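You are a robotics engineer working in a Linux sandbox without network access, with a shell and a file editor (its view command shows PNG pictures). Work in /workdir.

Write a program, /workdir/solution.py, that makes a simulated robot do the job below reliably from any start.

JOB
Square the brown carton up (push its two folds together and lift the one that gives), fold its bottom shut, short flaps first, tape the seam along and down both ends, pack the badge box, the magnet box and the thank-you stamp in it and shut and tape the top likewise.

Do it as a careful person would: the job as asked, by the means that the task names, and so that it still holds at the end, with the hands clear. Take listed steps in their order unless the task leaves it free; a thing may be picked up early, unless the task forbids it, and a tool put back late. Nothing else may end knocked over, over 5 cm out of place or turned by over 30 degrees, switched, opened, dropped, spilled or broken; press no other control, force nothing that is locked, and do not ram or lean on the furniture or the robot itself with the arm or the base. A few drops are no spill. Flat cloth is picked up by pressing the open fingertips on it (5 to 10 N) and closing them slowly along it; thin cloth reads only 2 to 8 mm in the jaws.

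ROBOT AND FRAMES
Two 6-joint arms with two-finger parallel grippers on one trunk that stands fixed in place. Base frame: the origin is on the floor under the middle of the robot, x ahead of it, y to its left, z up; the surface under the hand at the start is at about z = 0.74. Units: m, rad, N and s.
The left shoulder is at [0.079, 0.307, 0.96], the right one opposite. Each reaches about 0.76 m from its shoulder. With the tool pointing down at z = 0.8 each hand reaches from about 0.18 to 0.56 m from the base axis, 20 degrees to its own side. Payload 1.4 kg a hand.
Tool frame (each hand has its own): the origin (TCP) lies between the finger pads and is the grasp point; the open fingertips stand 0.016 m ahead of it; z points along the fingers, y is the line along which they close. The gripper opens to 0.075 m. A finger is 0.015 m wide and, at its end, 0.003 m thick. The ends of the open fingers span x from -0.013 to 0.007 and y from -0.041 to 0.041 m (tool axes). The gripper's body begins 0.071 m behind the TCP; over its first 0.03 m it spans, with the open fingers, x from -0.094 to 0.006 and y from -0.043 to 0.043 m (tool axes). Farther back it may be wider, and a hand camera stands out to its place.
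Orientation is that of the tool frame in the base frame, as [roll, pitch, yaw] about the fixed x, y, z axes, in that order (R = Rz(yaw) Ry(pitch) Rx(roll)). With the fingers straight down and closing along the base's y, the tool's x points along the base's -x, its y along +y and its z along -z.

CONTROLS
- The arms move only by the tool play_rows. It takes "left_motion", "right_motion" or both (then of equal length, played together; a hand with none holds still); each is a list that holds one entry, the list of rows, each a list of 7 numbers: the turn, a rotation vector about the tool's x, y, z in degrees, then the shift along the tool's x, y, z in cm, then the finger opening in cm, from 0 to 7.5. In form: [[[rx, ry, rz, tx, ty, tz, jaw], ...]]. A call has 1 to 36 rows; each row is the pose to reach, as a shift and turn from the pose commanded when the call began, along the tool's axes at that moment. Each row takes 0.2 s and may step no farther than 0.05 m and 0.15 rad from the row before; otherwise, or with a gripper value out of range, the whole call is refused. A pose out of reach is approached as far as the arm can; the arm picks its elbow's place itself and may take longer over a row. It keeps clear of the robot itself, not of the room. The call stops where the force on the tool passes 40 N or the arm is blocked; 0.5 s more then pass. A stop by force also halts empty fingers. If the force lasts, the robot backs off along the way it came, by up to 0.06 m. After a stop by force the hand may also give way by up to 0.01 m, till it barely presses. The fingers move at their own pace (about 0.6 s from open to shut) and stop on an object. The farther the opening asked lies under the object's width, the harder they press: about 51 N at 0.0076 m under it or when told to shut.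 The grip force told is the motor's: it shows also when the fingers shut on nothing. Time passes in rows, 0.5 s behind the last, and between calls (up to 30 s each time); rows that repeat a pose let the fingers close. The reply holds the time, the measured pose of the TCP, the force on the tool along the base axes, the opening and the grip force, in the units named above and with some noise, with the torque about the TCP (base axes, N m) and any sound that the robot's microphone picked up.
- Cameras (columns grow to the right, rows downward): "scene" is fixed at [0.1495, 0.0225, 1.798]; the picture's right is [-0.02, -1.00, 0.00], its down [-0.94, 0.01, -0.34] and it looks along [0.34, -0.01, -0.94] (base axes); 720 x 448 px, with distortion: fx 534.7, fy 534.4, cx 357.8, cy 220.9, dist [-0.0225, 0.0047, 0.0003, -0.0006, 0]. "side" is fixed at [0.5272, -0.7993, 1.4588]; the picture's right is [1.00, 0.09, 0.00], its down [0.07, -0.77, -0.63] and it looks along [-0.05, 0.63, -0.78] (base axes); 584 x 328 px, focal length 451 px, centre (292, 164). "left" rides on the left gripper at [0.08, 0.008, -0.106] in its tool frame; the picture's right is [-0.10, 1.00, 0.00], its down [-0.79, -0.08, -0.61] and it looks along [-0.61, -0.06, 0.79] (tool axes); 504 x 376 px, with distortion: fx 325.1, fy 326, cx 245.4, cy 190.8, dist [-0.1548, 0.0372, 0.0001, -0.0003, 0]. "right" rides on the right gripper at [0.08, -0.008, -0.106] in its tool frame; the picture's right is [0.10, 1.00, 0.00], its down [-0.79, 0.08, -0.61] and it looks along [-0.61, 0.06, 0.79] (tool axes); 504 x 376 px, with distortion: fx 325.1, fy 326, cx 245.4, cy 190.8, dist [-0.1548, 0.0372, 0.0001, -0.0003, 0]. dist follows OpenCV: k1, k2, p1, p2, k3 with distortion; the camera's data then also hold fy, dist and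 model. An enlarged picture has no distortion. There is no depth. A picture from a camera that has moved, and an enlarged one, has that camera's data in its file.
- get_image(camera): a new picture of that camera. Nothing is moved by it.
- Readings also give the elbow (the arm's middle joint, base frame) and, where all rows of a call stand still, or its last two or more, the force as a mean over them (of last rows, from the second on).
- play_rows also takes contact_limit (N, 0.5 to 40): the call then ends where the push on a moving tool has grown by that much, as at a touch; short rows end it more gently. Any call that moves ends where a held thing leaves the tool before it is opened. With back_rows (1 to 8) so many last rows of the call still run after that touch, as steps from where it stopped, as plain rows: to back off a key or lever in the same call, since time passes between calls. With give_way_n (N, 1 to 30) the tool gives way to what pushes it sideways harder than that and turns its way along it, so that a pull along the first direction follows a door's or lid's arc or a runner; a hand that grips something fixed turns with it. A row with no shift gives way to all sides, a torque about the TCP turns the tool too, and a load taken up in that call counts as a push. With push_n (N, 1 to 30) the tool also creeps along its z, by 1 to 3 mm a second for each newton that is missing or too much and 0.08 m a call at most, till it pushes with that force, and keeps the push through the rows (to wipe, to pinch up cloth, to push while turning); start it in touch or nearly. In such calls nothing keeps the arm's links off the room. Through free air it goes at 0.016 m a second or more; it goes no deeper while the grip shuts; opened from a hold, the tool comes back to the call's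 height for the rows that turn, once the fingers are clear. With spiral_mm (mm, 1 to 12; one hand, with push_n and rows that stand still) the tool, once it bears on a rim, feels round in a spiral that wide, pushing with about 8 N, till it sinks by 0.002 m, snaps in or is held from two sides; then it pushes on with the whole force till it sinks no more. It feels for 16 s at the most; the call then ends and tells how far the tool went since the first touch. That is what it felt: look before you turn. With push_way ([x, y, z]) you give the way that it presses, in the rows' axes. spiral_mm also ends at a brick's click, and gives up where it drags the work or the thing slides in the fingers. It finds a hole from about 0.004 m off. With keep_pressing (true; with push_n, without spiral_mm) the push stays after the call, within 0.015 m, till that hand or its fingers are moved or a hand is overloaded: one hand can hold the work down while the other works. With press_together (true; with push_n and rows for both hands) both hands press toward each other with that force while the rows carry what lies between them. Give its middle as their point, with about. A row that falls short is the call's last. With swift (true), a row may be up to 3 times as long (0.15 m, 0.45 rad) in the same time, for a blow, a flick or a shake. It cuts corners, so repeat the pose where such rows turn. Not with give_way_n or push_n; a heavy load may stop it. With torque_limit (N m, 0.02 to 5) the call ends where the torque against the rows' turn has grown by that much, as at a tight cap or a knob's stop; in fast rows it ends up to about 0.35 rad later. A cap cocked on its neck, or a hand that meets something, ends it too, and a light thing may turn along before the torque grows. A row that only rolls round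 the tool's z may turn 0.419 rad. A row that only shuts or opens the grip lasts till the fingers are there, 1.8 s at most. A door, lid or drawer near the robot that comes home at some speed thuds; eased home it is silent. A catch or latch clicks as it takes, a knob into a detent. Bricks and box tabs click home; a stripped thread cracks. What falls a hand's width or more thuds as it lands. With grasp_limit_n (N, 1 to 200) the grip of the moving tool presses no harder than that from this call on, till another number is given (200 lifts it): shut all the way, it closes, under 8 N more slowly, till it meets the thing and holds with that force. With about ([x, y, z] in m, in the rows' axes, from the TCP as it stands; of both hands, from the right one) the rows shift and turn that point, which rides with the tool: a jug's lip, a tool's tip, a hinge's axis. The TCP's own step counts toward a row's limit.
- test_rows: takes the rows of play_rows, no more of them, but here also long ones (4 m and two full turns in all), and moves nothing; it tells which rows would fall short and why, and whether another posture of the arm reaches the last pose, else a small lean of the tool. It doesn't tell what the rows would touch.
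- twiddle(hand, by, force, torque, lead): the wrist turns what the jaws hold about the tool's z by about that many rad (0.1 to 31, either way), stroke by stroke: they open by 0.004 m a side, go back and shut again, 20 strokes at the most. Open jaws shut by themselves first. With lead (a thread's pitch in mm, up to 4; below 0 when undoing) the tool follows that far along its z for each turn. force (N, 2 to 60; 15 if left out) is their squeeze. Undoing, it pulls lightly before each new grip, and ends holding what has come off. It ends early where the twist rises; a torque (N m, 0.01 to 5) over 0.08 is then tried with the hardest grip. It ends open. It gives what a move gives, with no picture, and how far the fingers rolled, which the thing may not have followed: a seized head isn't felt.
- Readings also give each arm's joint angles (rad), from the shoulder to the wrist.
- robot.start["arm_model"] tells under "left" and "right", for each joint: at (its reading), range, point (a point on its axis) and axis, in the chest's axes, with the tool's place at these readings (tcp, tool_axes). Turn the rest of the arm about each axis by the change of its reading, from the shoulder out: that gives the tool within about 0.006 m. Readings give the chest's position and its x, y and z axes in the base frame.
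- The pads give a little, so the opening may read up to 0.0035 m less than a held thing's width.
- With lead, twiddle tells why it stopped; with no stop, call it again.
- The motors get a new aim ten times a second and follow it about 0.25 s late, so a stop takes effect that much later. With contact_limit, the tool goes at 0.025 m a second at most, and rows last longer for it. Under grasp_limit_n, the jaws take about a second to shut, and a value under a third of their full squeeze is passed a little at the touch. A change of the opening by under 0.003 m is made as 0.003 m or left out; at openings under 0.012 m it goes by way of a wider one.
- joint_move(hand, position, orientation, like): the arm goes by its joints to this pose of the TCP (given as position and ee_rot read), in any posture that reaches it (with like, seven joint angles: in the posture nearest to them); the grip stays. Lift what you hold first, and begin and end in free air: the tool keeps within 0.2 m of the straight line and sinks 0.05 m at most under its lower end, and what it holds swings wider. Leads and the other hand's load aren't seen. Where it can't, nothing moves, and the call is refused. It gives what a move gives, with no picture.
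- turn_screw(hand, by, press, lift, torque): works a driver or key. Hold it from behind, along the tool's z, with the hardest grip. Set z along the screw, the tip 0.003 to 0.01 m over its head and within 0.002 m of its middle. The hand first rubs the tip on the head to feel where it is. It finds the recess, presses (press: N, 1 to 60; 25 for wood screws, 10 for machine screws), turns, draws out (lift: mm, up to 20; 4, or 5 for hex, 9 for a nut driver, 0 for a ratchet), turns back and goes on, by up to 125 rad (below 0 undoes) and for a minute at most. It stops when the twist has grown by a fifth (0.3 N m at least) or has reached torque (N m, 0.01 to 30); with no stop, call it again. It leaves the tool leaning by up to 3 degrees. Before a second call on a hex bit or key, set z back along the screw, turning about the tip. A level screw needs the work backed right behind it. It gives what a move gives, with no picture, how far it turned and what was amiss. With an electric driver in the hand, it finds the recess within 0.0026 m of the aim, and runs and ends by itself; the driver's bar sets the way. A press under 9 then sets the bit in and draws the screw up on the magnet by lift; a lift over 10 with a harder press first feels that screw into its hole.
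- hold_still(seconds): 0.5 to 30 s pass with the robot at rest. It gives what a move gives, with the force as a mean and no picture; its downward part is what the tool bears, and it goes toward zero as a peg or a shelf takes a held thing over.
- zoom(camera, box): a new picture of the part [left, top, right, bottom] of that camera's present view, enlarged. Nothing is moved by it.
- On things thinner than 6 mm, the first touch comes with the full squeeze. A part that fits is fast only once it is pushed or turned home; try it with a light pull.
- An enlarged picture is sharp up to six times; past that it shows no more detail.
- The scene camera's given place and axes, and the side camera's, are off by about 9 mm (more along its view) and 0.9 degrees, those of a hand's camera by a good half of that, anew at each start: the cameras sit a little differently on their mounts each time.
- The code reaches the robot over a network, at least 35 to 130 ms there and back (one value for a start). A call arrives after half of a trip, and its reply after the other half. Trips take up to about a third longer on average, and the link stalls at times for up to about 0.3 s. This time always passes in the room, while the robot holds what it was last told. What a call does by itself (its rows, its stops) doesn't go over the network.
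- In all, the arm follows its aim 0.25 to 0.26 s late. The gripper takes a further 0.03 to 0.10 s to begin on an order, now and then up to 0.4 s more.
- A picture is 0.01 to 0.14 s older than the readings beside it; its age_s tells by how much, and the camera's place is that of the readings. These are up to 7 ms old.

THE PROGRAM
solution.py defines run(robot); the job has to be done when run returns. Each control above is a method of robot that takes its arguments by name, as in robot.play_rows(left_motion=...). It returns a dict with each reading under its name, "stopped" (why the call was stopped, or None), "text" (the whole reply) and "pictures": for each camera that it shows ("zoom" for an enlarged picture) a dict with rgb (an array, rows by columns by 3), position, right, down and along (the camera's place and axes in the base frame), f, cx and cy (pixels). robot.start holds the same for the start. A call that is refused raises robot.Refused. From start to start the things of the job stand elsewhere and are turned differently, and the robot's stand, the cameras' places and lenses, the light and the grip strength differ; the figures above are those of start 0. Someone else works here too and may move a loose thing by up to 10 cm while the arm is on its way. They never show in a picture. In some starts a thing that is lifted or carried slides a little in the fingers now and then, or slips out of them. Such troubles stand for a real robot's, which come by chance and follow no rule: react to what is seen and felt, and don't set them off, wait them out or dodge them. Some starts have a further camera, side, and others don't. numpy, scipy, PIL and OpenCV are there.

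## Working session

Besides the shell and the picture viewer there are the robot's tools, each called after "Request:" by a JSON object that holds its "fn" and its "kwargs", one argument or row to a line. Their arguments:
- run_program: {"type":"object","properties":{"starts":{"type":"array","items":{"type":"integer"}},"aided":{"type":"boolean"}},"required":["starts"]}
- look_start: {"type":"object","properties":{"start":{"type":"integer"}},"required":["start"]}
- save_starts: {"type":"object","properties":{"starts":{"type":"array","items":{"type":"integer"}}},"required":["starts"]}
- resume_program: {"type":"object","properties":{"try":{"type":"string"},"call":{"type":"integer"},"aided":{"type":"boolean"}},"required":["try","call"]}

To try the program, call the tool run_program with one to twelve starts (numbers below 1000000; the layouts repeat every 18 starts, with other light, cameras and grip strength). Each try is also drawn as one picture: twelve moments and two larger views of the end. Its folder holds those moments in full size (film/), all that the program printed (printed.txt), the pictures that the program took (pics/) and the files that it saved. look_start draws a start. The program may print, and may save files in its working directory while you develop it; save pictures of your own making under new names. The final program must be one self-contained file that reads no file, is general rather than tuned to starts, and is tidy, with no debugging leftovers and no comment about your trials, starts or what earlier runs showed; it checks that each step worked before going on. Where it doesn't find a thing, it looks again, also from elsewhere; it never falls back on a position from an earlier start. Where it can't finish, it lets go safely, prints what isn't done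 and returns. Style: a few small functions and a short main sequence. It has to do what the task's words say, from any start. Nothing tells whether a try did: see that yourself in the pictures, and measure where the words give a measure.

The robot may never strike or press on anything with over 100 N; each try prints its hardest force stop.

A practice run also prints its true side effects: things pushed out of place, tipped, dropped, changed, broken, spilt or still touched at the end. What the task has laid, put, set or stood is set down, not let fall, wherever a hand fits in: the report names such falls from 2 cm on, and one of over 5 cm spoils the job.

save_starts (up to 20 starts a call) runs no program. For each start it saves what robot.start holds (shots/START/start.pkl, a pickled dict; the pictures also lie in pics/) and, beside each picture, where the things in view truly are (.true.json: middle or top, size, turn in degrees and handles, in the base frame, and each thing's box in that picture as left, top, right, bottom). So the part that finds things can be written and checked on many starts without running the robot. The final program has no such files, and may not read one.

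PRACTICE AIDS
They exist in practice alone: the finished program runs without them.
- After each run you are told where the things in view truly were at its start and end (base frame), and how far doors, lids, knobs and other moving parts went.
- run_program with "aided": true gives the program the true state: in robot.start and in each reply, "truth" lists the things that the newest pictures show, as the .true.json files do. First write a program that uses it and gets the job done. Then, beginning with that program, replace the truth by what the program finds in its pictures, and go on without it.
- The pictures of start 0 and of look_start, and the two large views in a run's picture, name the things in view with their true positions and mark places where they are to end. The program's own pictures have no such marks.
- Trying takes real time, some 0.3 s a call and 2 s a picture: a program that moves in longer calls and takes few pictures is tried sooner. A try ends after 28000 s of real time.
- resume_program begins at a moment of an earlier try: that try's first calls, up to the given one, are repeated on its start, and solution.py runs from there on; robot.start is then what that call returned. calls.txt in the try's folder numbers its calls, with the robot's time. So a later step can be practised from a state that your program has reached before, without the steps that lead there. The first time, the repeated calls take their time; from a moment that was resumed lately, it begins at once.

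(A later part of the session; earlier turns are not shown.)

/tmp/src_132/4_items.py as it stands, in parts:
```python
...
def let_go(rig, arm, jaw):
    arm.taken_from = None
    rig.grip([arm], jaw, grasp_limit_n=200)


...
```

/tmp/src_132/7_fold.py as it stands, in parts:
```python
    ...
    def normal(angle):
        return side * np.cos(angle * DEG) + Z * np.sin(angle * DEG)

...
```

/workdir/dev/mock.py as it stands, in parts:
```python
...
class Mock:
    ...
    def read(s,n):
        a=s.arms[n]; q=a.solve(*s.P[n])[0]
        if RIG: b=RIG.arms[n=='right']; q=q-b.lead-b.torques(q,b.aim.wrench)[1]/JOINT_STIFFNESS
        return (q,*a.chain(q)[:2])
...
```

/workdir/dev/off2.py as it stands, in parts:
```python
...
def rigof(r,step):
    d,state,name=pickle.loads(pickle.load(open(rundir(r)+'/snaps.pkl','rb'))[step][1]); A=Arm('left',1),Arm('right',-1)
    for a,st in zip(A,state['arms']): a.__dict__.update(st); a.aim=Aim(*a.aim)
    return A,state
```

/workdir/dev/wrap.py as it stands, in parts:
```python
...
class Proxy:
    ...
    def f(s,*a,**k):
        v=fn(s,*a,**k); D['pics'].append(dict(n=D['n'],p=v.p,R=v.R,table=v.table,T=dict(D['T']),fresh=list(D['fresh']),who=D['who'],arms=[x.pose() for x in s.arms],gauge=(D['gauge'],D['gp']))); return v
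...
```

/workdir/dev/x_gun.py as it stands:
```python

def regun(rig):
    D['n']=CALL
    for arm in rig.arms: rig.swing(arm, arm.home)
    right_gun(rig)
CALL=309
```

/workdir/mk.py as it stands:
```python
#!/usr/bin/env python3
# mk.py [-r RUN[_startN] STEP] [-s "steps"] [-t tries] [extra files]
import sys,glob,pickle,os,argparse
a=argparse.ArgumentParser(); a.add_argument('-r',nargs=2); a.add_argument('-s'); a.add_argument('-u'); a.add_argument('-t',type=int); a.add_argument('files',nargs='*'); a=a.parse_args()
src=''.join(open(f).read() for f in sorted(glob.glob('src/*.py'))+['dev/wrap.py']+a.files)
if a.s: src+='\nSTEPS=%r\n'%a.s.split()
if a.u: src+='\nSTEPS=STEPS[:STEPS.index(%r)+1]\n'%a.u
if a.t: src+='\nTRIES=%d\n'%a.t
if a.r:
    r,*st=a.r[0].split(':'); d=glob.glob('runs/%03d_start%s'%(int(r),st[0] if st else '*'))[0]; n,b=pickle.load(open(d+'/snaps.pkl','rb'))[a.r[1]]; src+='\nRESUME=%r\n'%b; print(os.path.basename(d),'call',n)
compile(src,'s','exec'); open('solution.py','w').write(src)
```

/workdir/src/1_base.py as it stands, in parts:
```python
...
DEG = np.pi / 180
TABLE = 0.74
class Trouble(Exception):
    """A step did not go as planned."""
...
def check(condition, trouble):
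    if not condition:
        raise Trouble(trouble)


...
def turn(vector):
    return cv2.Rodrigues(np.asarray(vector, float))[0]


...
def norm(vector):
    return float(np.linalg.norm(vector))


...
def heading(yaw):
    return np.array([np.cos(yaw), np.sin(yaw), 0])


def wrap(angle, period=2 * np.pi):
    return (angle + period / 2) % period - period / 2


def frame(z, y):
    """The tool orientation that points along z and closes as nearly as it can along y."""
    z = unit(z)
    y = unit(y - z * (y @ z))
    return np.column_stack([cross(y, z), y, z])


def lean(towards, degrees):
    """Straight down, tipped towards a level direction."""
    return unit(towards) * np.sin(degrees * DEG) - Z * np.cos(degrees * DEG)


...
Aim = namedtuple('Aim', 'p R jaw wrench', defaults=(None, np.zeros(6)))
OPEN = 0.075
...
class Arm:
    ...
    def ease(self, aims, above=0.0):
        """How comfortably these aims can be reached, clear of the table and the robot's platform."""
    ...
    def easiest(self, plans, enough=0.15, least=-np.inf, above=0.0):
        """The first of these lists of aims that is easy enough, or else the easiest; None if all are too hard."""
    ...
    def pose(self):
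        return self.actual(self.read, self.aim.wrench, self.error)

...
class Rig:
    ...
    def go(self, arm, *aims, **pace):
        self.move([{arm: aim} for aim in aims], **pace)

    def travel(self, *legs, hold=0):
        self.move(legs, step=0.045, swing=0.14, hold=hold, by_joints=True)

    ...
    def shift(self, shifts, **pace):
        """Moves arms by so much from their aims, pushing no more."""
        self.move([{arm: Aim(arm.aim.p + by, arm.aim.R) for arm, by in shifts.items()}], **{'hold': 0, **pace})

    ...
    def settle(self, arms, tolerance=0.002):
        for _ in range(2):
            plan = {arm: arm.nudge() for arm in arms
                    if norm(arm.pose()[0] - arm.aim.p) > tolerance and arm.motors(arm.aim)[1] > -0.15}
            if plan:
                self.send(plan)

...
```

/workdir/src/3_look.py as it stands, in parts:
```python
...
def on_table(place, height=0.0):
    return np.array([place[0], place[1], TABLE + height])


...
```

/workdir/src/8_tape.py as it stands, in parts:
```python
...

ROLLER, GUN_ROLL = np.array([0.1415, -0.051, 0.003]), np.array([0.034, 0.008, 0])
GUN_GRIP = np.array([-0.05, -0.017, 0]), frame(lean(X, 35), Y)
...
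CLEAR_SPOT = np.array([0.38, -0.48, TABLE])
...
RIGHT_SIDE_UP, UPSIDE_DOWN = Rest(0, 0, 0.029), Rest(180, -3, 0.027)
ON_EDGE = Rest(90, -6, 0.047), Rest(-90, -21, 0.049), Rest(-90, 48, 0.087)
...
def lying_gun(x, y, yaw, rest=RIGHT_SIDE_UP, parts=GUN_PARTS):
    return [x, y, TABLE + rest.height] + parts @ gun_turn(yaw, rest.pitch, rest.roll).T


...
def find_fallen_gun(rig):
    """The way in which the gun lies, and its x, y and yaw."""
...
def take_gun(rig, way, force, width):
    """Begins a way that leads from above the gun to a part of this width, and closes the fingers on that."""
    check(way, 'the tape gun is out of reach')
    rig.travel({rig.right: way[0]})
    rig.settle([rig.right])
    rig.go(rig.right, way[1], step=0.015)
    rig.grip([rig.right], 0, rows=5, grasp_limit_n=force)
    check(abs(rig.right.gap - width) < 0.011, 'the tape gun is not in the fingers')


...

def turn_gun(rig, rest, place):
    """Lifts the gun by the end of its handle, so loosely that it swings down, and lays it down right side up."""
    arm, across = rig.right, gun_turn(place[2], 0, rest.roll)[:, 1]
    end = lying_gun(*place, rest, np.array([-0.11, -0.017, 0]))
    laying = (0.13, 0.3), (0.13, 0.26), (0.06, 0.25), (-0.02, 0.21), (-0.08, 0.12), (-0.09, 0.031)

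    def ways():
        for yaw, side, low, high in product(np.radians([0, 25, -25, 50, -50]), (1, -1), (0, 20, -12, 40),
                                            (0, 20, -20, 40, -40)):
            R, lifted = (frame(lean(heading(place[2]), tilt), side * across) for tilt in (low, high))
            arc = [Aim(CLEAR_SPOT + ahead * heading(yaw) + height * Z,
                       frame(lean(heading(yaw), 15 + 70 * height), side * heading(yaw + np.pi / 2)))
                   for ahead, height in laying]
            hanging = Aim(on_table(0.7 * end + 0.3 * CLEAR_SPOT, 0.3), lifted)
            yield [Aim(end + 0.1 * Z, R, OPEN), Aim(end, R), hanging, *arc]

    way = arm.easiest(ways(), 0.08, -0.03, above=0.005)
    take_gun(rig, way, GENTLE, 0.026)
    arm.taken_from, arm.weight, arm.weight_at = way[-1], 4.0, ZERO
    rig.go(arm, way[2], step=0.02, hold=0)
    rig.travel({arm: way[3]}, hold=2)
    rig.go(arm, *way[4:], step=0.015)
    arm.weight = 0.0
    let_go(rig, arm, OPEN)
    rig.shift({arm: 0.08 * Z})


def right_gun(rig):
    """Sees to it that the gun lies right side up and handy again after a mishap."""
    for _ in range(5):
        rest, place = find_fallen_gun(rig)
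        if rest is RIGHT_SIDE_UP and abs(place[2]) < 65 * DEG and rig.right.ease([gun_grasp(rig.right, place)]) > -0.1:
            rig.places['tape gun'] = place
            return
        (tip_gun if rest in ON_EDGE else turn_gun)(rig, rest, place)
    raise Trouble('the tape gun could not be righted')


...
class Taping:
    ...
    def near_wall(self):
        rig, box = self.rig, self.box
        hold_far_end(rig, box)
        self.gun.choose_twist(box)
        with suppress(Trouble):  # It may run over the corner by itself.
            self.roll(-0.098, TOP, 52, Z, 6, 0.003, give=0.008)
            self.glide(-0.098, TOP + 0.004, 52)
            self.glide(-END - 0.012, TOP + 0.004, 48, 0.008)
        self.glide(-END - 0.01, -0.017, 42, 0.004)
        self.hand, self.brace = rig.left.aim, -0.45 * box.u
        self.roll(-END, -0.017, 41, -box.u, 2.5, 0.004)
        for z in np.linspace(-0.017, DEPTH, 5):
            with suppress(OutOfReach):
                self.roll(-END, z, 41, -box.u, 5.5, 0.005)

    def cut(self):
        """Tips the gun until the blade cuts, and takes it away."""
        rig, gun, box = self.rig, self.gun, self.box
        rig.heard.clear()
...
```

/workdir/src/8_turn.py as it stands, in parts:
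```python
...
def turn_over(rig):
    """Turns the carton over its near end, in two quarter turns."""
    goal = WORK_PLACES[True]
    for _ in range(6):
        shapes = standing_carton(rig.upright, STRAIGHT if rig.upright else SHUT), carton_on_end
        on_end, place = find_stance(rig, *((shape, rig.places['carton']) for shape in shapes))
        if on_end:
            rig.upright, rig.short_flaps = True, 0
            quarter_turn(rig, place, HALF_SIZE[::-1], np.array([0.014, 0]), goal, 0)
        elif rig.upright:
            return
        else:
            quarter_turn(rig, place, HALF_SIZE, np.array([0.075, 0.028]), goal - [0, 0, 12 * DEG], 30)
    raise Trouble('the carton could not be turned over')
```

```bash
cd /workdir; python3 - <<'E'
def sub(path,a,b):
    s=open(path).read(); assert s.count(a)==1,(path,a,s.count(a)); open(path,'w').write(s.replace(a,b))
sub('src/8_tape.py',"""    rig.travel({rig.right: way[0]})
    rig.settle([rig.right])
    rig.go(rig.right, way[1], step=0.015)
""","""    with suppress(OutOfReach):
        rig.travel({rig.right: way[0]})
        rig.settle([rig.right])
    check(norm(rig.right.pose()[0] - way[0].p) < 0.03, 'the tape gun is out of reach')
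    rig.go(rig.right, way[1], step=0.015)
""")
sub('src/8_tape.py',"yield [Aim(end + 0.1 * Z, R, OPEN), Aim(end, R), hanging, *arc]","yield [Aim(end + 0.08 * Z, R, OPEN), Aim(end, R), hanging, *arc]")
E
./mk.py -r 113:46 rg1 -s "regun" -t 3 dev/x_gun.py
```

```text
113_start46 call 309
```

Request:
{"fn": "resume_program", "kwargs": {
  "try": "113_start46",
  "call": 309,
  "aided": true
}}

```text
start 46: the program ran to its end; ended at 669 s after 99 calls; force stops 0; side effects: none; picture: runs/143_start46/film.png
truly, at the start (base frame, m): brown carton middle [0.362, 0.053, 0.742], turned -65.0 degrees; badge box middle [0.246, 0.251, 0.755], turned 80.0 degrees; brown carton inside top [0.321, 0.034, 0.818], turned -65.0 degrees; magnet box middle [0.365, 0.293, 0.757], turned 99.0 degrees; thank-you stamp middle [0.577, 0.172, 0.752], turned -45.0 degrees; brown carton front bottom flap middle [0.281, 0.016, 0.742], turned to 0.0 degrees (shut 90.0, open 0.0); brown carton left bottom flap middle [0.27, 0.049, 0.748], turned to 0.0 degrees (shut 90.0, open 0.0); brown carton back bottom flap middle [0.345, -0.12, 0.751], turned to 0.0 degrees (shut 90.0, open 0.0); brown carton left wall middle [0.347, 0.085, 0.748], turned to 2.0 degrees (shut 90.0, open 0.0); brown carton back wall middle [0.425, -0.083, 0.751], turned to 178.0 degrees (shut 90.0, open 0.0); brown carton right bottom flap middle [0.363, -0.15, 0.744], turned to -0.0 degrees (shut 90.0, open 0.0); brown carton left top flap middle [0.424, 0.121, 0.748], turned to 0.0 degrees (shut 90.0, open 0.0); brown carton front top flap middle [0.442, 0.091, 0.742], turned to 0.0 degrees (shut 90.0, open 0.0); brown carton back top flap middle [0.506, -0.045, 0.751], turned to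 0.0 degrees (shut 90.0, open 0.0); teal tape gun middle [0.409, -0.388, 0.769], turned 14.0 degrees
truly, at the end (base frame, m): brown carton middle [0.35, 0.041, 0.866], turned -163.0 degrees; badge box middle [0.413, 0.326, 0.755], turned 0.0 degrees; brown carton inside top [0.373, -0.032, 0.911], turned -163.0 degrees; magnet box middle [0.307, 0.326, 0.757], turned 180.0 degrees; thank-you stamp middle [0.508, 0.327, 0.752], turned 0.0 degrees; teal tape gun middle [0.317, -0.323, 0.767], turned 2.0 degrees; brown carton back bottom flap middle [0.381, -0.082, 0.944], turned to 45.3 degrees (shut 90.0, open 0.0); brown carton back wall middle [0.389, -0.108, 0.866], turned to 92.6 degrees (shut 90.0, open 0.0); brown carton right bottom flap middle [0.299, -0.056, 0.907], turned to 98.6 degrees (shut 90.0, open 0.0); brown carton right wall middle [0.263, -0.066, 0.866], turned to 87.4 degrees (shut 90.0, open 0.0); brown carton front bottom flap middle [0.358, 0.015, 0.944], turned to 44.8 degrees (shut 90.0, open 0.0); brown carton back top flap middle [0.389, -0.107, 0.778], turned to 0.6 degrees (shut 90.0, open 0.0); brown carton right top flap middle [0.263, -0.066, 0.782], turned to -0.0 degrees (shut 90.0, open 0.0); brown carton left bottom flap middle [0.44, -0.01, 0.907], turned to 99.1 degrees (shut 90.0, open 0.0)
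truly, parts that move: brown carton front bottom flap turns from 90 (shut) to 0 (open) degrees: 0 at the start, 0 to 44.8 on the way, 44.8 at the end; brown carton left bottom flap turns from 90 (shut) to 0 (open) degrees: 0 at the start, 0 to 99.1 on the way, 99.1 at the end; brown carton back bottom flap turns from 90 (shut) to 0 (open) degrees: 0 at the start, 0 to 45.3 on the way, 45.3 at the end; brown carton left wall turns from 90 (shut) to 0 (open) degrees: 2 at the start, 2 to 87.4 on the way, 87.4 at the end; brown carton back wall turns from 90 (shut) to 0 (open) degrees: 178 at the start, 92.6 to 178 on the way, 92.6 at the end; brown carton right bottom flap turns from 90 (shut) to 0 (open) degrees: -0 at the start, -0 to 98.6 on the way, 98.6 at the end; brown carton left top flap turns from 90 (shut) to 0 (open) degrees: 0 at the start, 0 to 0 on the way, 0 at the end; brown carton front top flap turns from 90 (shut) to 0 (open) degrees: 0 at the start, 0 to 1.2 on the way, 1.2 at the end
regun: right hand out of reach, approached as far as the arm can
regun: right hand out of reach, approached as far as the arm can
regun: right hand out of reach, approached as far as the arm can
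```

```bash
cd /workdir; cat runs/143_start46/log.txt | grep -v "pic \|views_around\|withdraw\|back_off" | sed 's/ C\[.*T[-0-9/]*//' | cut -c1-170
```

```text
== regun #309 560s
#310 521s regun
#311 523s regun
#331 544s rest
  fallen (180, -3) [ 307.434 -326.801   -0.17 ] [2.74 3.95 2.47 2.36 1.21] {'name': 'teal tape gun', 'centre': [0.317, -0.323, 0.767], 'size': [0.307, 0.125, 0.058], 'yaw
#332 558s take_gun |r[192 -308 829] e[-2 1 3]1d F[0 0 0] g75 right hand out of reach, approached as far as the arm can:row 7 (row 7: the arm would meet the robot's body; 
#333 558s take_gun |r[197 -309 825] e[3 1 80]0d F[0 -1 1] g75 q[-3 2 139 48 90 0] dq[0 -16 -7 23 0 0] sent[-2 20 147 24 91 1] right hand out of reach, approached as far a
#334 559s take_gun |r[197 -309 826] e[0 0 0]0d F[0 0 -1] g75
  TROUBLE regun right hand out of reach, approached as far as the arm can
#335 560s let_go |r[197 -308 826] e[0 0 0]0d F[-1 0 0] g75
#336 562s let_go |r[197 -308 826] e[0 0 0]0d F[0 0 0] g75
#310 568s regun
#311 569s regun
#331 590s rest
  fallen (180, -3) [ 307.451 -326.639   -0.044] [2.77 3.93 2.36 2.33 1.2 ] {'name': 'teal tape gun', 'centre': [0.317, -0.323, 0.767], 'size': [0.307, 0.125, 0.058], 'yaw
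#332 607s take_gun |r[192 -309 830] e[-2 0 4]1d F[0 0 1] g75 right hand out of reach, approached as far as the arm can:row 7 (row 7: the arm would meet the robot's body; 
#333 608s take_gun |r[196 -310 828] e[2 -1 83]1d F[0 -1 2] g75 q[-3 1 139 49 90 -1] dq[-1 -17 -7 24 0 -1] sent[-2 20 147 24 91 0] right hand out of reach, approached as f
#334 609s take_gun |r[196 -310 829] e[0 0 0]0d F[0 0 0] g75
  TROUBLE regun right hand out of reach, approached as far as the arm can
#335 610s let_go |r[196 -310 829] e[0 0 0]0d F[0 0 0] g75
#336 611s let_go |r[196 -310 829] e[0 0 0]0d F[-1 -1 0] g75
#310 618s regun
#311 619s regun
#331 640s rest
  fallen (180, -3) [ 307.39  -326.482    0.068] [2.75 3.95 2.47 2.35 1.18] {'name': 'teal tape gun', 'centre': [0.317, -0.323, 0.767], 'size': [0.307, 0.125, 0.058], 'yaw
#332 658s take_gun |r[195 -311 828] e[1 -2 3]1d F[0 -2 1] g75 right hand out of reach, approached as far as the arm can:row 7 (row 7: the arm would meet the robot's body;
#333 659s take_gun |r[196 -311 828] e[1 0 0]1d F[0 1 0] g75
#334 660s take_gun |r[196 -311 828] e[2 -2 82]1d F[0 -1 1] g75 q[-4 1 139 48 90 -1] dq[-1 -17 -7 24 0 -1] sent[-2 20 147 23 91 0] right hand out of reach, approached as f
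#335 660s take_gun |r[196 -311 828] e[0 0 0]0d F[-1 -1 0] g75
  TROUBLE regun right hand out of reach, approached as far as the arm can
#336 662s let_go |r[196 -311 828] e[0 0 0]0d F[0 0 0] g75
#337 663s let_go |r[196 -311 828] e[0 0 0]0d F[0 0 1] g75
== FAILED regun
```

```bash
cd /workdir; python3 - <<'E'
def sub(path,a,b):
    s=open(path).read(); assert s.count(a)==1,(path,a,s.count(a)); open(path,'w').write(s.replace(a,b))
p='src/8_tape.py'
sub(p,'def turn_gun(rig, rest, place):','''def draw_gun(rig, rest, place):
    """Draws the lying gun to a clear spot by its handle, and turns it to point away from the robot."""
    arm, grip = rig.right, lying_gun(*place, rest, GUN_GRIP[0] - 0.005 * X)
    goal = on_table(CLEAR_SPOT, grip[2] - TABLE)

    def ways():
        for most, side, tilt in product((130, 90, 45, 0), (1, -1), (0, 20, -10, 35)):
            R = frame(lean(heading(place[2]), tilt), side * heading(place[2] + np.pi / 2))
            turned = turn(np.clip(-wrap(place[2]), -most * DEG, most * DEG) * Z) @ R
            yield [Aim(grip + 0.08 * Z, R, OPEN), Aim(grip, R), Aim(grip + 0.004 * Z, R), Aim(goal + 0.004 * Z, turned)]

    way = arm.easiest(ways(), 0.08, -0.1, above=0.005)
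    take_gun(rig, way, 200, 0.026)
    rig.go(arm, *way[2:], step=0.015)
    let_go(rig, arm, OPEN)
    rig.shift({arm: 0.08 * Z})


def turn_gun(rig, rest, place):''')
sub(p,"end = lying_gun(*place, rest, np.array([-0.11, -0.017, 0]))","end = lying_gun(*place, rest, HANDLE_END)")
sub(p,"ROLLER, GUN_ROLL = np.array([0.1415, -0.051, 0.003]), np.array([0.034, 0.008, 0])","ROLLER, GUN_ROLL, HANDLE_END = np.array([[0.1415, -0.051, 0.003], [0.034, 0.008, 0], [-0.11, -0.017, 0]])")
sub(p,"""    for _ in range(5):
        rest, place = find_fallen_gun(rig)""","""    for _ in range(6):
        rest, place = find_fallen_gun(rig)""")
sub(p,"        (tip_gun if rest in ON_EDGE else turn_gun)(rig, rest, place)\n","""        handy = norm(on_table(lying_gun(*place, rest, HANDLE_END)) - CLEAR_SPOT) < 0.1
        (tip_gun if rest in ON_EDGE else turn_gun if rest is UPSIDE_DOWN and handy else draw_gun)(rig, rest, place)
""")
sub(p,"""    with suppress(OutOfReach):
        rig.travel({rig.right: way[0]})
        rig.settle([rig.right])
    check(norm(rig.right.pose()[0] - way[0].p) < 0.03, 'the tape gun is out of reach')
""","""    rig.travel({rig.right: way[0]})
    rig.settle([rig.right])
""")
E
grep -n "def on_table" -A3 src/*.py
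cat > /tmp/t3.py <<'E'
exec(open('dev/off2.py').read())
A,state=rigof('113:46','rg1'); arm=A[1]
class R_: right=arm
def take_gun(rig,way,*a): raise Trouble(way)
def plan(f,r,p):
    try: f(R_,r,p)
    except Trouble as e: return e.args[0]
w=plan(draw_gun,UPSIDE_DOWN,np.array([0.3076,-0.3267,0])); print(w and (w[1].R[:,2],[float(round(arm.ease([x],0.005),2)) for x in w]))
rng=np.random.default_rng(0)
P=[np.array([rng.uniform(0.26,0.55),rng.uniform(-0.6,-0.17),rng.normal(0,1.5)]) for _ in range(60)]
for p in P:
    w=plan(draw_gun,UPSIDE_DOWN,p)
    if w is None: print('none',p*[1,1,1/DEG])
for yaw in range(-180,180,30):
    c=CLEAR_SPOT-lying_gun(0,0,yaw*DEG,UPSIDE_DOWN,GUN_GRIP[0]); w=plan(turn_gun,UPSIDE_DOWN,np.r_[c[:2],yaw*DEG]); print(yaw, w and round(arm.ease(w,0.005),2),end='; ')
E
python3 /tmp/t3.py; awk 'length>120' src/8_tape.py | cut -c1-50; ./mk.py -r 113:46 rg1 -s "regun" -t 3 dev/x_gun.py
```

```text
src/3_look.py:102:def on_table(place, height=0.0):
src/3_look.py-103-    return np.array([place[0], place[1], TABLE + height])
src/3_look.py-104-
src/3_look.py-105-
(array([-0.174, -0.   , -0.985]), [0.68, 0.09, 0.12, 0.61])
none [   0.509   -0.586 -107.078]
none [  0.518  -0.502 168.472]
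none [ 0.53  -0.583 53.373]
none [  0.529  -0.572 122.124]
-180 0.24; -150 0.11; -120 -0.02; -90 0.15; -60 0.23; -30 0.23; 0 0.23; 30 0.16; 60 -0.03; 90 0.11; 120 0.23; 150 0.28;     note('fallen', rest[:2], place * [1000, 1000, 
        note('held', np.round(found.x * ([1000] * 
            note('gun', self.gun, box, round(1000 
113_start46 call 309
```

Request:
{"fn": "resume_program", "kwargs": {
  "try": "113_start46",
  "call": 309,
  "aided": true
}}

```text
start 46: the program ran to its end; ended at 666 s after 82 calls; force stops 0; side effects: none; picture: runs/144_start46/film.png
truly, at the start (base frame, m): brown carton middle [0.362, 0.053, 0.742], turned -65.0 degrees; badge box middle [0.246, 0.251, 0.755], turned 80.0 degrees; brown carton inside top [0.321, 0.034, 0.818], turned -65.0 degrees; magnet box middle [0.365, 0.293, 0.757], turned 99.0 degrees; thank-you stamp middle [0.577, 0.172, 0.752], turned -45.0 degrees; brown carton front bottom flap middle [0.281, 0.016, 0.742], turned to 0.0 degrees (shut 90.0, open 0.0); brown carton left bottom flap middle [0.27, 0.049, 0.748], turned to 0.0 degrees (shut 90.0, open 0.0); brown carton back bottom flap middle [0.345, -0.12, 0.751], turned to 0.0 degrees (shut 90.0, open 0.0); brown carton left wall middle [0.347, 0.085, 0.748], turned to 2.0 degrees (shut 90.0, open 0.0); brown carton back wall middle [0.425, -0.083, 0.751], turned to 178.0 degrees (shut 90.0, open 0.0); brown carton right bottom flap middle [0.363, -0.15, 0.744], turned to -0.0 degrees (shut 90.0, open 0.0); brown carton left top flap middle [0.424, 0.121, 0.748], turned to 0.0 degrees (shut 90.0, open 0.0); brown carton front top flap middle [0.442, 0.091, 0.742], turned to 0.0 degrees (shut 90.0, open 0.0); brown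 carton back top flap middle [0.506, -0.045, 0.751], turned to 0.0 degrees (shut 90.0, open 0.0); teal tape gun middle [0.409, -0.388, 0.769], turned 14.0 degrees
truly, at the end (base frame, m): brown carton middle [0.35, 0.041, 0.866], turned -163.0 degrees; badge box middle [0.413, 0.326, 0.755], turned 0.0 degrees; brown carton inside top [0.373, -0.032, 0.911], turned -163.0 degrees; magnet box middle [0.307, 0.326, 0.757], turned 180.0 degrees; thank-you stamp middle [0.508, 0.327, 0.752], turned 0.0 degrees; teal tape gun middle [0.398, -0.459, 0.769], turned 49.0 degrees; brown carton back bottom flap middle [0.381, -0.082, 0.944], turned to 45.3 degrees (shut 90.0, open 0.0); brown carton back wall middle [0.389, -0.108, 0.866], turned to 92.6 degrees (shut 90.0, open 0.0); brown carton right bottom flap middle [0.299, -0.056, 0.907], turned to 98.6 degrees (shut 90.0, open 0.0); brown carton right wall middle [0.263, -0.066, 0.866], turned to 87.4 degrees (shut 90.0, open 0.0); brown carton front bottom flap middle [0.358, 0.015, 0.944], turned to 44.8 degrees (shut 90.0, open 0.0); brown carton back top flap middle [0.389, -0.107, 0.778], turned to 0.6 degrees (shut 90.0, open 0.0); brown carton right top flap middle [0.263, -0.066, 0.782], turned to -0.0 degrees (shut 90.0, open 0.0); brown carton left bottom flap middle [0.44, -0.01, 0.907], turned to 99.1 degrees (shut 90.0, open 0.0)
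truly, parts that move: brown carton front bottom flap turns from 90 (shut) to 0 (open) degrees: 0 at the start, 0 to 44.8 on the way, 44.8 at the end; brown carton left bottom flap turns from 90 (shut) to 0 (open) degrees: 0 at the start, 0 to 99.1 on the way, 99.1 at the end; brown carton back bottom flap turns from 90 (shut) to 0 (open) degrees: 0 at the start, 0 to 45.3 on the way, 45.3 at the end; brown carton left wall turns from 90 (shut) to 0 (open) degrees: 2 at the start, 2 to 87.4 on the way, 87.4 at the end; brown carton back wall turns from 90 (shut) to 0 (open) degrees: 178 at the start, 92.6 to 178 on the way, 92.6 at the end; brown carton right bottom flap turns from 90 (shut) to 0 (open) degrees: -0 at the start, -0 to 98.6 on the way, 98.6 at the end; brown carton left top flap turns from 90 (shut) to 0 (open) degrees: 0 at the start, 0 to 0 on the way, 0 at the end; brown carton front top flap turns from 90 (shut) to 0 (open) degrees: 0 at the start, 0 to 1.2 on the way, 1.2 at the end
```

```bash
cd /workdir; cat runs/144_start46/log.txt | grep -v "pic \|views_around\|withdraw\|back_off" | sed 's/ C\[.*T[-0-9/]*//' | cut -c1-170
```

```text
== regun #309 560s
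#310 521s regun
#311 523s regun
#331 544s rest
  fallen (180, -3) [ 307.411 -326.777   -0.197] [2.71 3.94 2.47 2.33 1.27] {'name': 'teal tape gun', 'centre': [0.317, -0.323, 0.767], 'size': [0.307, 0.125, 0.058], 'yaw
#332 560s take_gun |r[245 -307 828] e[-4 3 0]2d F[0 0 0] g75
#333 561s take_gun |r[252 -310 826] e[3 0 -3]1d F[2 0 0] g75
#334 562s take_gun |r[248 -309 828] e[-1 0 0]0d F[2 0 0] g75
#335 564s take_gun |r[240 -313 771] e[-9 -3 23]3d F[3 3 30] g74 q[-2 20 133 36 92 1] dq[1 -3 -1 7 2 1] sent[-2 25 135 28 89 0]
#336 566s take_gun |r[233 -321 772] e[-15 -10 24]6d F[0 2 29] g23 q[-2 21 133 37 94 0] dq[1 -3 -1 8 4 0] sent[-2 25 135 28 89 0]
#337 570s draw_gun |r[362 -480 774] e[-14 0 22]4d F[-5 3 8] g22
#338 571s let_go |r[363 -480 772] e[-13 1 20]4d F[-4 3 6] g74
#339 573s draw_gun |r[375 -487 833] e[-2 -6 1]2d F[1 0 0] g75
#340 575s rest
#360 596s rest
  fallen (180, -3) [ 435.157 -506.215    4.189] [3.06 4.41 3.21 2.94 1.15] {'name': 'teal tape gun', 'centre': [0.446, -0.505, 0.767], 'size': [0.307, 0.125, 0.058], 'yaw
#361 614s take_gun |r[318 -495 821] e[-6 2 -4]1d F[0 0 1] g75
#362 615s take_gun |r[325 -498 823] e[1 -1 -2]0d F[0 1 -2] g75
#363 616s take_gun |r[324 -498 825] e[0 -1 0]0d F[1 -1 -1] g75
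#364 618s take_gun |r[321 -497 745] e[-3 0 -1]0d F[0 0 1] g75
#365 623s take_gun |r[321 -498 743] e[-3 -1 -2]1d F[0 0 2] g22
#366 626s turn_gun |r[345 -492 1017] e[-2 0 -8]2d F[0 1 -5] g22
#367 631s turn_gun |r[469 -377 1024] e[-1 -4 -3]2d F[0 -1 -2] g22
#368 638s turn_gun |r[332 -547 769] e[6 -2 13]3d F[0 -2 4] g22
#369 639s let_go |r[332 -546 766] e[6 -1 10]2d F[0 -1 1] g75
#370 641s turn_gun |r[328 -548 836] e[3 -2 1]1d F[0 1 -1] g75
#371 645s rest
#391 666s rest
  fallen (0, 0) [ 386.991 -461.658   49.243] [4.83 3.43 2.9  3.43 2.85] {'name': 'teal tape gun', 'centre': [0.398, -0.459, 0.769], 'size': [0.307, 0.125, 0.058], 'yaw': 
== end #391 666s
```

```bash
cd /workdir; python3 - <<'E'
def sub(path,a,b):
    s=open(path).read(); assert s.count(a)==1,(path,a,s.count(a)); open(path,'w').write(s.replace(a,b))
p='src/8_tape.py'
sub(p,'''    arm, grip = rig.right, lying_gun(*place, rest, GUN_GRIP[0] - 0.005 * X)
    goal = on_table(CLEAR_SPOT, grip[2] - TABLE)

    def ways():
        for most, side, tilt in product((130, 90, 45, 0), (1, -1), (0, 20, -10, 35)):
            R = frame(lean(heading(place[2]), tilt), side * heading(place[2] + np.pi / 2))
            turned = turn(np.clip(-wrap(place[2]), -most * DEG, most * DEG) * Z) @ R
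            yield [Aim(grip + 0.08 * Z, R, OPEN), Aim(grip, R), Aim(grip + 0.004 * Z, R), Aim(goal + 0.004 * Z, turned)]
''','''    arm = rig.right

    def ways():
        for most, side, tilt in product((130, 90, 45, 0), (1, -1), (0, 20, -10, -20, 35)):
            R = frame(lean(heading(place[2]), tilt), side * heading(place[2] + np.pi / 2))
            grip = lying_gun(*place, rest, GUN_GRIP[0] + 0.001 * (tilt - 35) * X) + 0.003 * Z
            turned = turn(np.clip(-wrap(place[2]), -most * DEG, most * DEG) * Z) @ R
            yield [Aim(grip + 0.08 * Z, R, OPEN), Aim(grip, R), Aim(grip + 0.004 * Z, R),
                   Aim(on_table(CLEAR_SPOT - 0.02 * X, grip[2] + 0.004 - TABLE), turned)]
''')
E
python3 /tmp/t3.py | head -8; ./mk.py -r 113:46 rg1 -s "regun" -t 3 dev/x_gun.py
```

```text
(array([-0.174, -0.   , -0.985]), [0.41, 0.09, 0.12, 0.62])
none [   0.509   -0.586 -107.078]
none [  0.518  -0.502 168.472]
none [ 0.53  -0.583 53.373]
none [  0.529  -0.572 122.124]
-180 0.24; -150 0.11; -120 -0.02; -90 0.15; -60 0.23; -30 0.23; 0 0.23; 30 0.16; 60 -0.03; 90 0.11; 120 0.23; 150 0.28; 113_start46 call 309
```

Request:
{"fn": "resume_program", "kwargs": {
  "try": "113_start46",
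  "call": 309,
  "aided": true
}}

```text
start 46: the program ran to its end; ended at 681 s after 101 calls; force stops 0; side effects: none; picture: runs/145_start46/film.png
truly, at the start (base frame, m): brown carton middle [0.362, 0.053, 0.742], turned -65.0 degrees; badge box middle [0.246, 0.251, 0.755], turned 80.0 degrees; brown carton inside top [0.321, 0.034, 0.818], turned -65.0 degrees; magnet box middle [0.365, 0.293, 0.757], turned 99.0 degrees; thank-you stamp middle [0.577, 0.172, 0.752], turned -45.0 degrees; brown carton front bottom flap middle [0.281, 0.016, 0.742], turned to 0.0 degrees (shut 90.0, open 0.0); brown carton left bottom flap middle [0.27, 0.049, 0.748], turned to 0.0 degrees (shut 90.0, open 0.0); brown carton back bottom flap middle [0.345, -0.12, 0.751], turned to 0.0 degrees (shut 90.0, open 0.0); brown carton left wall middle [0.347, 0.085, 0.748], turned to 2.0 degrees (shut 90.0, open 0.0); brown carton back wall middle [0.425, -0.083, 0.751], turned to 178.0 degrees (shut 90.0, open 0.0); brown carton right bottom flap middle [0.363, -0.15, 0.744], turned to -0.0 degrees (shut 90.0, open 0.0); brown carton left top flap middle [0.424, 0.121, 0.748], turned to 0.0 degrees (shut 90.0, open 0.0); brown carton front top flap middle [0.442, 0.091, 0.742], turned to 0.0 degrees (shut 90.0, open 0.0); brown carton back top flap middle [0.506, -0.045, 0.751], turned to 0.0 degrees (shut 90.0, open 0.0); teal tape gun middle [0.409, -0.388, 0.769], turned 14.0 degrees
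truly, at the end (base frame, m): brown carton middle [0.35, 0.041, 0.866], turned -163.0 degrees; badge box middle [0.413, 0.326, 0.755], turned 0.0 degrees; brown carton inside top [0.373, -0.032, 0.911], turned -163.0 degrees; magnet box middle [0.307, 0.326, 0.757], turned 180.0 degrees; thank-you stamp middle [0.508, 0.327, 0.752], turned 0.0 degrees; teal tape gun middle [0.313, -0.294, 0.768], turned -8.0 degrees; brown carton back bottom flap middle [0.381, -0.082, 0.944], turned to 45.3 degrees (shut 90.0, open 0.0); brown carton back wall middle [0.389, -0.108, 0.866], turned to 92.6 degrees (shut 90.0, open 0.0); brown carton right bottom flap middle [0.299, -0.056, 0.907], turned to 98.6 degrees (shut 90.0, open 0.0); brown carton right wall middle [0.263, -0.066, 0.866], turned to 87.4 degrees (shut 90.0, open 0.0); brown carton front bottom flap middle [0.358, 0.015, 0.944], turned to 44.8 degrees (shut 90.0, open 0.0); brown carton back top flap middle [0.389, -0.107, 0.778], turned to 0.6 degrees (shut 90.0, open 0.0); brown carton right top flap middle [0.263, -0.066, 0.782], turned to -0.0 degrees (shut 90.0, open 0.0); brown carton left bottom flap middle [0.44, -0.01, 0.907], turned to 99.1 degrees (shut 90.0, open 0.0)
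truly, parts that move: brown carton front bottom flap turns from 90 (shut) to 0 (open) degrees: 0 at the start, 0 to 44.8 on the way, 44.8 at the end; brown carton left bottom flap turns from 90 (shut) to 0 (open) degrees: 0 at the start, 0 to 99.1 on the way, 99.1 at the end; brown carton back bottom flap turns from 90 (shut) to 0 (open) degrees: 0 at the start, 0 to 45.3 on the way, 45.3 at the end; brown carton left wall turns from 90 (shut) to 0 (open) degrees: 2 at the start, 2 to 87.4 on the way, 87.4 at the end; brown carton back wall turns from 90 (shut) to 0 (open) degrees: 178 at the start, 92.6 to 178 on the way, 92.6 at the end; brown carton right bottom flap turns from 90 (shut) to 0 (open) degrees: -0 at the start, -0 to 98.6 on the way, 98.6 at the end; brown carton left top flap turns from 90 (shut) to 0 (open) degrees: 0 at the start, 0 to 0 on the way, 0 at the end; brown carton front top flap turns from 90 (shut) to 0 (open) degrees: 0 at the start, 0 to 1.2 on the way, 1.2 at the end
regun: the tape gun is not in the fingers
regun: the tape gun is not in the fingers
regun: the tape gun is not in the fingers
```

```bash
cd /workdir; cat runs/145_start46/log.txt | grep -v "pic \|views_around\|withdraw\|back_off\| rest" | sed 's/ C\[.*T[-0-9/]*//' | cut -c1-170
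```

```text
== regun #309 560s
#310 521s regun
#311 523s regun
  fallen (180, -3) [ 307.411 -326.777   -0.197] [2.76 3.95 2.48 2.36 1.22] {'name': 'teal tape gun', 'centre': [0.317, -0.323, 0.767], 'size': [0.307, 0.125, 0.058], 'yaw
#332 561s take_gun |r[208 -308 828] e[-2 1 -1]1d F[0 0 0] g75
#333 562s take_gun |r[210 -310 828] e[0 -1 -1]1d F[2 -1 0] g75
#334 564s take_gun |r[205 -310 747] e[-4 0 -2]1d F[0 -1 2] g75
#335 566s take_gun |r[206 -311 747] e[-3 -1 -2]1d F[-1 0 5] g50
  TROUBLE regun the tape gun is not in the fingers
#336 567s let_go |r[206 -311 747] e[-3 -1 -2]1d F[0 -1 6] g50
#337 568s let_go |r[206 -311 747] e[-4 -1 -3]1d F[-1 -1 2] g60
#310 576s regun
#311 576s regun
  fallen (180, -3) [ 306.108 -317.216   -5.247] [2.84 3.77 2.36 1.43 1.18] {'name': 'teal tape gun', 'centre': [0.314, -0.31, 0.767], 'size': [0.307, 0.125, 0.058], 'yaw'
#332 615s take_gun |r[201 -292 829] e[-9 -1 -1]2d F[1 0 0] g75
#333 616s take_gun |r[212 -291 826] e[1 0 -4]1d F[0 0 -2] g75
#334 617s take_gun |r[211 -292 830] e[1 0 0]1d F[0 1 -2] g75
#335 619s take_gun |r[206 -291 748] e[-5 0 -1]1d F[0 0 1] g75
#336 621s take_gun |r[206 -291 747] e[-4 1 -2]0d F[0 0 5] g52
  TROUBLE regun the tape gun is not in the fingers
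#337 622s let_go |r[206 -291 747] e[-4 1 -2]0d F[0 0 6] g52
#338 623s let_go |r[205 -291 747] e[-5 0 -2]1d F[0 0 1] g62
#310 631s regun
#311 632s regun
  fallen (180, -3) [ 302.634 -305.354   -5.599] [2.76 4.02 2.39 1.44 1.22] {'name': 'teal tape gun', 'centre': [0.312, -0.302, 0.767], 'size': [0.307, 0.125, 0.058], 'yaw
#332 666s take_gun |r[200 -279 829] e[-6 -1 -1]2d F[0 -1 1] g75
#333 666s take_gun |r[211 -278 828] e[3 1 -1]1d F[0 0 -1] g75
#334 667s take_gun |r[206 -279 830] e[-1 0 0]0d F[0 0 -2] g75
#335 669s take_gun |r[203 -279 747] e[-4 0 -3]1d F[0 0 1] g75
#336 671s take_gun |r[202 -280 746] e[-5 -1 -3]1d F[0 0 6] g50
  TROUBLE regun the tape gun is not in the fingers
#337 672s let_go |r[202 -280 746] e[-5 -1 -3]1d F[-1 0 6] g50
#338 674s let_go |r[203 -280 746] e[-4 -1 -3]1d F[0 0 1] g60
== FAILED regun
```

```bash
cd /workdir; sed -i 's/0.001 \* (tilt - 35) \* X) + 0.003 \* Z/0.001 * (tilt - 35) * X) + 0.014 * Z/' src/8_tape.py; python3 /tmp/t3.py | head -1; ./mk.py -r 113:46 rg1 -s "regun" -t 3 dev/x_gun.py
```

```text
(array([-0.174, -0.   , -0.985]), [0.46, 0.18, 0.21, 0.66])
113_start46 call 309
```

Request:
{"fn": "resume_program", "kwargs": {
  "try": "113_start46",
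  "call": 309,
  "aided": true
}}

```text
start 46: the program ran to its end; ended at 720 s after 120 calls; force stops 0; side effects: none; picture: runs/146_start46/film.png
truly, at the start (base frame, m): brown carton middle [0.362, 0.053, 0.742], turned -65.0 degrees; badge box middle [0.246, 0.251, 0.755], turned 80.0 degrees; brown carton inside top [0.321, 0.034, 0.818], turned -65.0 degrees; magnet box middle [0.365, 0.293, 0.757], turned 99.0 degrees; thank-you stamp middle [0.577, 0.172, 0.752], turned -45.0 degrees; brown carton front bottom flap middle [0.281, 0.016, 0.742], turned to 0.0 degrees (shut 90.0, open 0.0); brown carton left bottom flap middle [0.27, 0.049, 0.748], turned to 0.0 degrees (shut 90.0, open 0.0); brown carton back bottom flap middle [0.345, -0.12, 0.751], turned to 0.0 degrees (shut 90.0, open 0.0); brown carton left wall middle [0.347, 0.085, 0.748], turned to 2.0 degrees (shut 90.0, open 0.0); brown carton back wall middle [0.425, -0.083, 0.751], turned to 178.0 degrees (shut 90.0, open 0.0); brown carton right bottom flap middle [0.363, -0.15, 0.744], turned to -0.0 degrees (shut 90.0, open 0.0); brown carton left top flap middle [0.424, 0.121, 0.748], turned to 0.0 degrees (shut 90.0, open 0.0); brown carton front top flap middle [0.442, 0.091, 0.742], turned to 0.0 degrees (shut 90.0, open 0.0); brown carton back top flap middle [0.506, -0.045, 0.751], turned to 0.0 degrees (shut 90.0, open 0.0); teal tape gun middle [0.409, -0.388, 0.769], turned 14.0 degrees
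truly, at the end (base frame, m): brown carton middle [0.35, 0.041, 0.866], turned -163.0 degrees; badge box middle [0.413, 0.326, 0.755], turned 0.0 degrees; brown carton inside top [0.373, -0.032, 0.911], turned -163.0 degrees; magnet box middle [0.307, 0.326, 0.757], turned 180.0 degrees; thank-you stamp middle [0.508, 0.327, 0.752], turned 0.0 degrees; brown carton back bottom flap middle [0.381, -0.082, 0.944], turned to 45.3 degrees (shut 90.0, open 0.0); teal tape gun middle [0.421, -0.472, 0.769], turned 0.0 degrees; brown carton back wall middle [0.389, -0.108, 0.866], turned to 92.6 degrees (shut 90.0, open 0.0); brown carton right bottom flap middle [0.299, -0.056, 0.907], turned to 98.6 degrees (shut 90.0, open 0.0); brown carton right wall middle [0.263, -0.066, 0.866], turned to 87.4 degrees (shut 90.0, open 0.0); brown carton front bottom flap middle [0.358, 0.015, 0.944], turned to 44.8 degrees (shut 90.0, open 0.0); brown carton back top flap middle [0.389, -0.107, 0.778], turned to 0.6 degrees (shut 90.0, open 0.0); brown carton right top flap middle [0.263, -0.066, 0.782], turned to -0.0 degrees (shut 90.0, open 0.0); brown carton left bottom flap middle [0.44, -0.01, 0.907], turned to 99.1 degrees (shut 90.0, open 0.0)
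truly, parts that move: brown carton front bottom flap turns from 90 (shut) to 0 (open) degrees: 0 at the start, 0 to 44.8 on the way, 44.8 at the end; brown carton left bottom flap turns from 90 (shut) to 0 (open) degrees: 0 at the start, 0 to 99.1 on the way, 99.1 at the end; brown carton back bottom flap turns from 90 (shut) to 0 (open) degrees: 0 at the start, 0 to 45.3 on the way, 45.3 at the end; brown carton left wall turns from 90 (shut) to 0 (open) degrees: 2 at the start, 2 to 87.4 on the way, 87.4 at the end; brown carton back wall turns from 90 (shut) to 0 (open) degrees: 178 at the start, 92.6 to 178 on the way, 92.6 at the end; brown carton right bottom flap turns from 90 (shut) to 0 (open) degrees: -0 at the start, -0 to 98.6 on the way, 98.6 at the end; brown carton left top flap turns from 90 (shut) to 0 (open) degrees: 0 at the start, 0 to 0 on the way, 0 at the end; brown carton front top flap turns from 90 (shut) to 0 (open) degrees: 0 at the start, 0 to 1.2 on the way, 1.2 at the end
regun: stopped in row 14 (right hand): the held thing left the tool; the commanded pose is now the measured one
```

```bash
cd /workdir; cat runs/146_start46/log.txt | grep -v "pic \|views_around\|withdraw\|back_off\| rest" | sed 's/ C\[.*T[-0-9/]*//' | cut -c1-170
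```

```text
== regun #309 560s
#310 521s regun
#311 523s regun
  fallen (180, -3) [ 307.434 -326.801   -0.17 ] [2.76 3.95 2.48 2.35 1.25] {'name': 'teal tape gun', 'centre': [0.317, -0.323, 0.767], 'size': [0.307, 0.125, 0.058], 'yaw
#332 557s take_gun |r[206 -307 841] e[-4 2 0]2d F[0 0 0] g75
#333 558s take_gun |r[213 -311 838] e[3 -1 -2]1d F[2 -1 0] g75
#334 558s take_gun |r[209 -310 840] e[-1 0 0]0d F[0 0 -1] g75
#335 560s take_gun |r[206 -309 758] e[-4 1 -2]1d F[1 -1 2] g75
#336 562s take_gun |r[206 -309 757] e[-4 1 -3]1d F[-1 -1 7] g22
#337 567s draw_gun |r[349 -475 760] e[-8 5 -5]2d F[-4 1 -3] g22
#338 568s let_go |r[353 -477 762] e[-4 3 -3]1d F[-1 1 0] g75
#339 569s draw_gun |r[361 -482 841] e[4 -1 -3]0d F[0 0 -2] g75
  fallen (180, -3) [ 447.339 -484.173   -1.487] [2.91 4.24 3.   2.7  1.48] {'name': 'teal tape gun', 'centre': [0.458, -0.477, 0.767], 'size': [0.307, 0.125, 0.058], 'yaw
#361 606s take_gun |r[330 -461 821] e[-7 3 -4]2d F[1 0 1] g75
#362 607s take_gun |r[337 -465 822] e[-1 0 -3]0d F[1 0 -1] g75
#363 608s take_gun |r[339 -465 825] e[1 -1 0]0d F[-1 -1 0] g75
#364 610s take_gun |r[335 -465 744] e[-3 -1 -1]0d F[0 1 1] g75
#365 615s take_gun |r[334 -464 743] e[-4 0 -2]0d F[-1 0 1] g22
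#366 618s turn_gun |r[353 -466 1020] e[-3 3 -5]1d F[1 -1 -6] g22
#367 622s turn_gun |r[434 -375 1033] e[-36 0 6]41d F[-2 1 -1] g0 q[-31 14 82 69 59 65] dq[-1 -4 0 -1 5 -39] sent[-30 18 82 67 50 105] stopped:stopped in row 14 (right han
#368 623s turn_gun |r[434 -375 1032] e[-36 0 6]41d F[0 0 0] g0 q[-31 14 82 69 59 65] dq[-1 -4 0 -1 5 -39] sent[-30 18 82 67 50 105]
#369 624s turn_gun |r[435 -373 1036] e[1 2 3]1d F[0 0 0] g0
  TROUBLE regun stopped in row 14 (right hand): the held thing left the tool; the commanded pose is now the measured one
#370 625s let_go |r[436 -373 1037] e[1 2 4]2d F[0 -1 -1] g0
#371 626s let_go |r[436 -372 1039] e[2 3 6]2d F[0 -1 0] g10
#310 633s regun
#311 634s regun
  fallen (180, -3) [ 448.007 -340.552   46.002] [3.1  4.42 2.73 2.38 1.58] {'name': 'teal tape gun', 'centre': [0.453, -0.337, 0.767], 'size': [0.307, 0.125, 0.058], 'yaw
#332 671s take_gun |r[355 -405 823] e[-4 3 -2]2d F[0 0 1] g75
#333 672s take_gun |r[360 -409 822] e[0 -1 -3]2d F[-2 2 0] g75
#334 673s take_gun |r[359 -406 824] e[0 2 -2]0d F[0 -1 -1] g75
#335 675s take_gun |r[357 -405 744] e[-3 3 -2]0d F[0 -1 2] g75
#336 680s take_gun |r[357 -405 743] e[-3 3 -2]1d F[0 0 3] g23
#337 683s turn_gun |r[367 -429 1021] e[-2 -3 -4]1d F[-1 2 -6] g22
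#338 688s turn_gun |r[515 -481 1025] e[-4 -1 -2]1d F[-4 3 -7] g22
#339 694s turn_gun |r[299 -489 764] e[4 -8 8]2d F[-2 -1 6] g22
#340 696s let_go |r[302 -488 762] e[7 -7 6]2d F[0 0 1] g74
#341 697s turn_gun |r[298 -486 839] e[4 -5 3]2d F[0 0 -2] g74
  fallen (0, 0) [ 411.254 -473.898    0.958] [5.08 3.54 2.87 3.26 2.18] {'name': 'teal tape gun', 'centre': [0.421, -0.472, 0.769], 'size': [0.307, 0.125, 0.058], 'yaw': 
== end #362 720s
```

```bash
cd /workdir; rm -rf /tmp/src_146; cp -r src /tmp/src_146; ./mk.py; ls dev/*.py | tr '\n' ' '
```

```text
dev/aid.py dev/base.py dev/boxerr.py dev/clear.py dev/drift.py dev/e1.py dev/e10.py dev/e11.py dev/e12.py dev/e13.py dev/e14.py dev/e15.py dev/e16.py dev/e17.py dev/e18.py dev/e19.py dev/e2.py dev/e20.py dev/e21.py dev/e22.py dev/e23.py dev/e24.py dev/e25.py dev/e26.py dev/e27.py dev/e3.py dev/e4.py dev/e5.py dev/e6.py dev/e7.py dev/e8.py dev/e9.py dev/ends.py dev/fake.py dev/flapdata.py dev/folds.py dev/gt.py dev/gun.py dev/hl.py dev/holds.py dev/mock.py dev/mock_script.py dev/off.py dev/off2.py dev/packed.py dev/probe_body.py dev/reach_all.py dev/rect.py dev/rg.py dev/rig.py dev/see.py dev/sub.py dev/t2.py dev/t3.py dev/t_cal.py dev/t_cal2.py dev/t_gun.py dev/t_hold.py dev/t_kin.py dev/t_stiff.py dev/tb.py dev/uerr.py dev/vbias.py dev/walls.py dev/wrap.py dev/x_gun.py dev/x_sq.py 
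```

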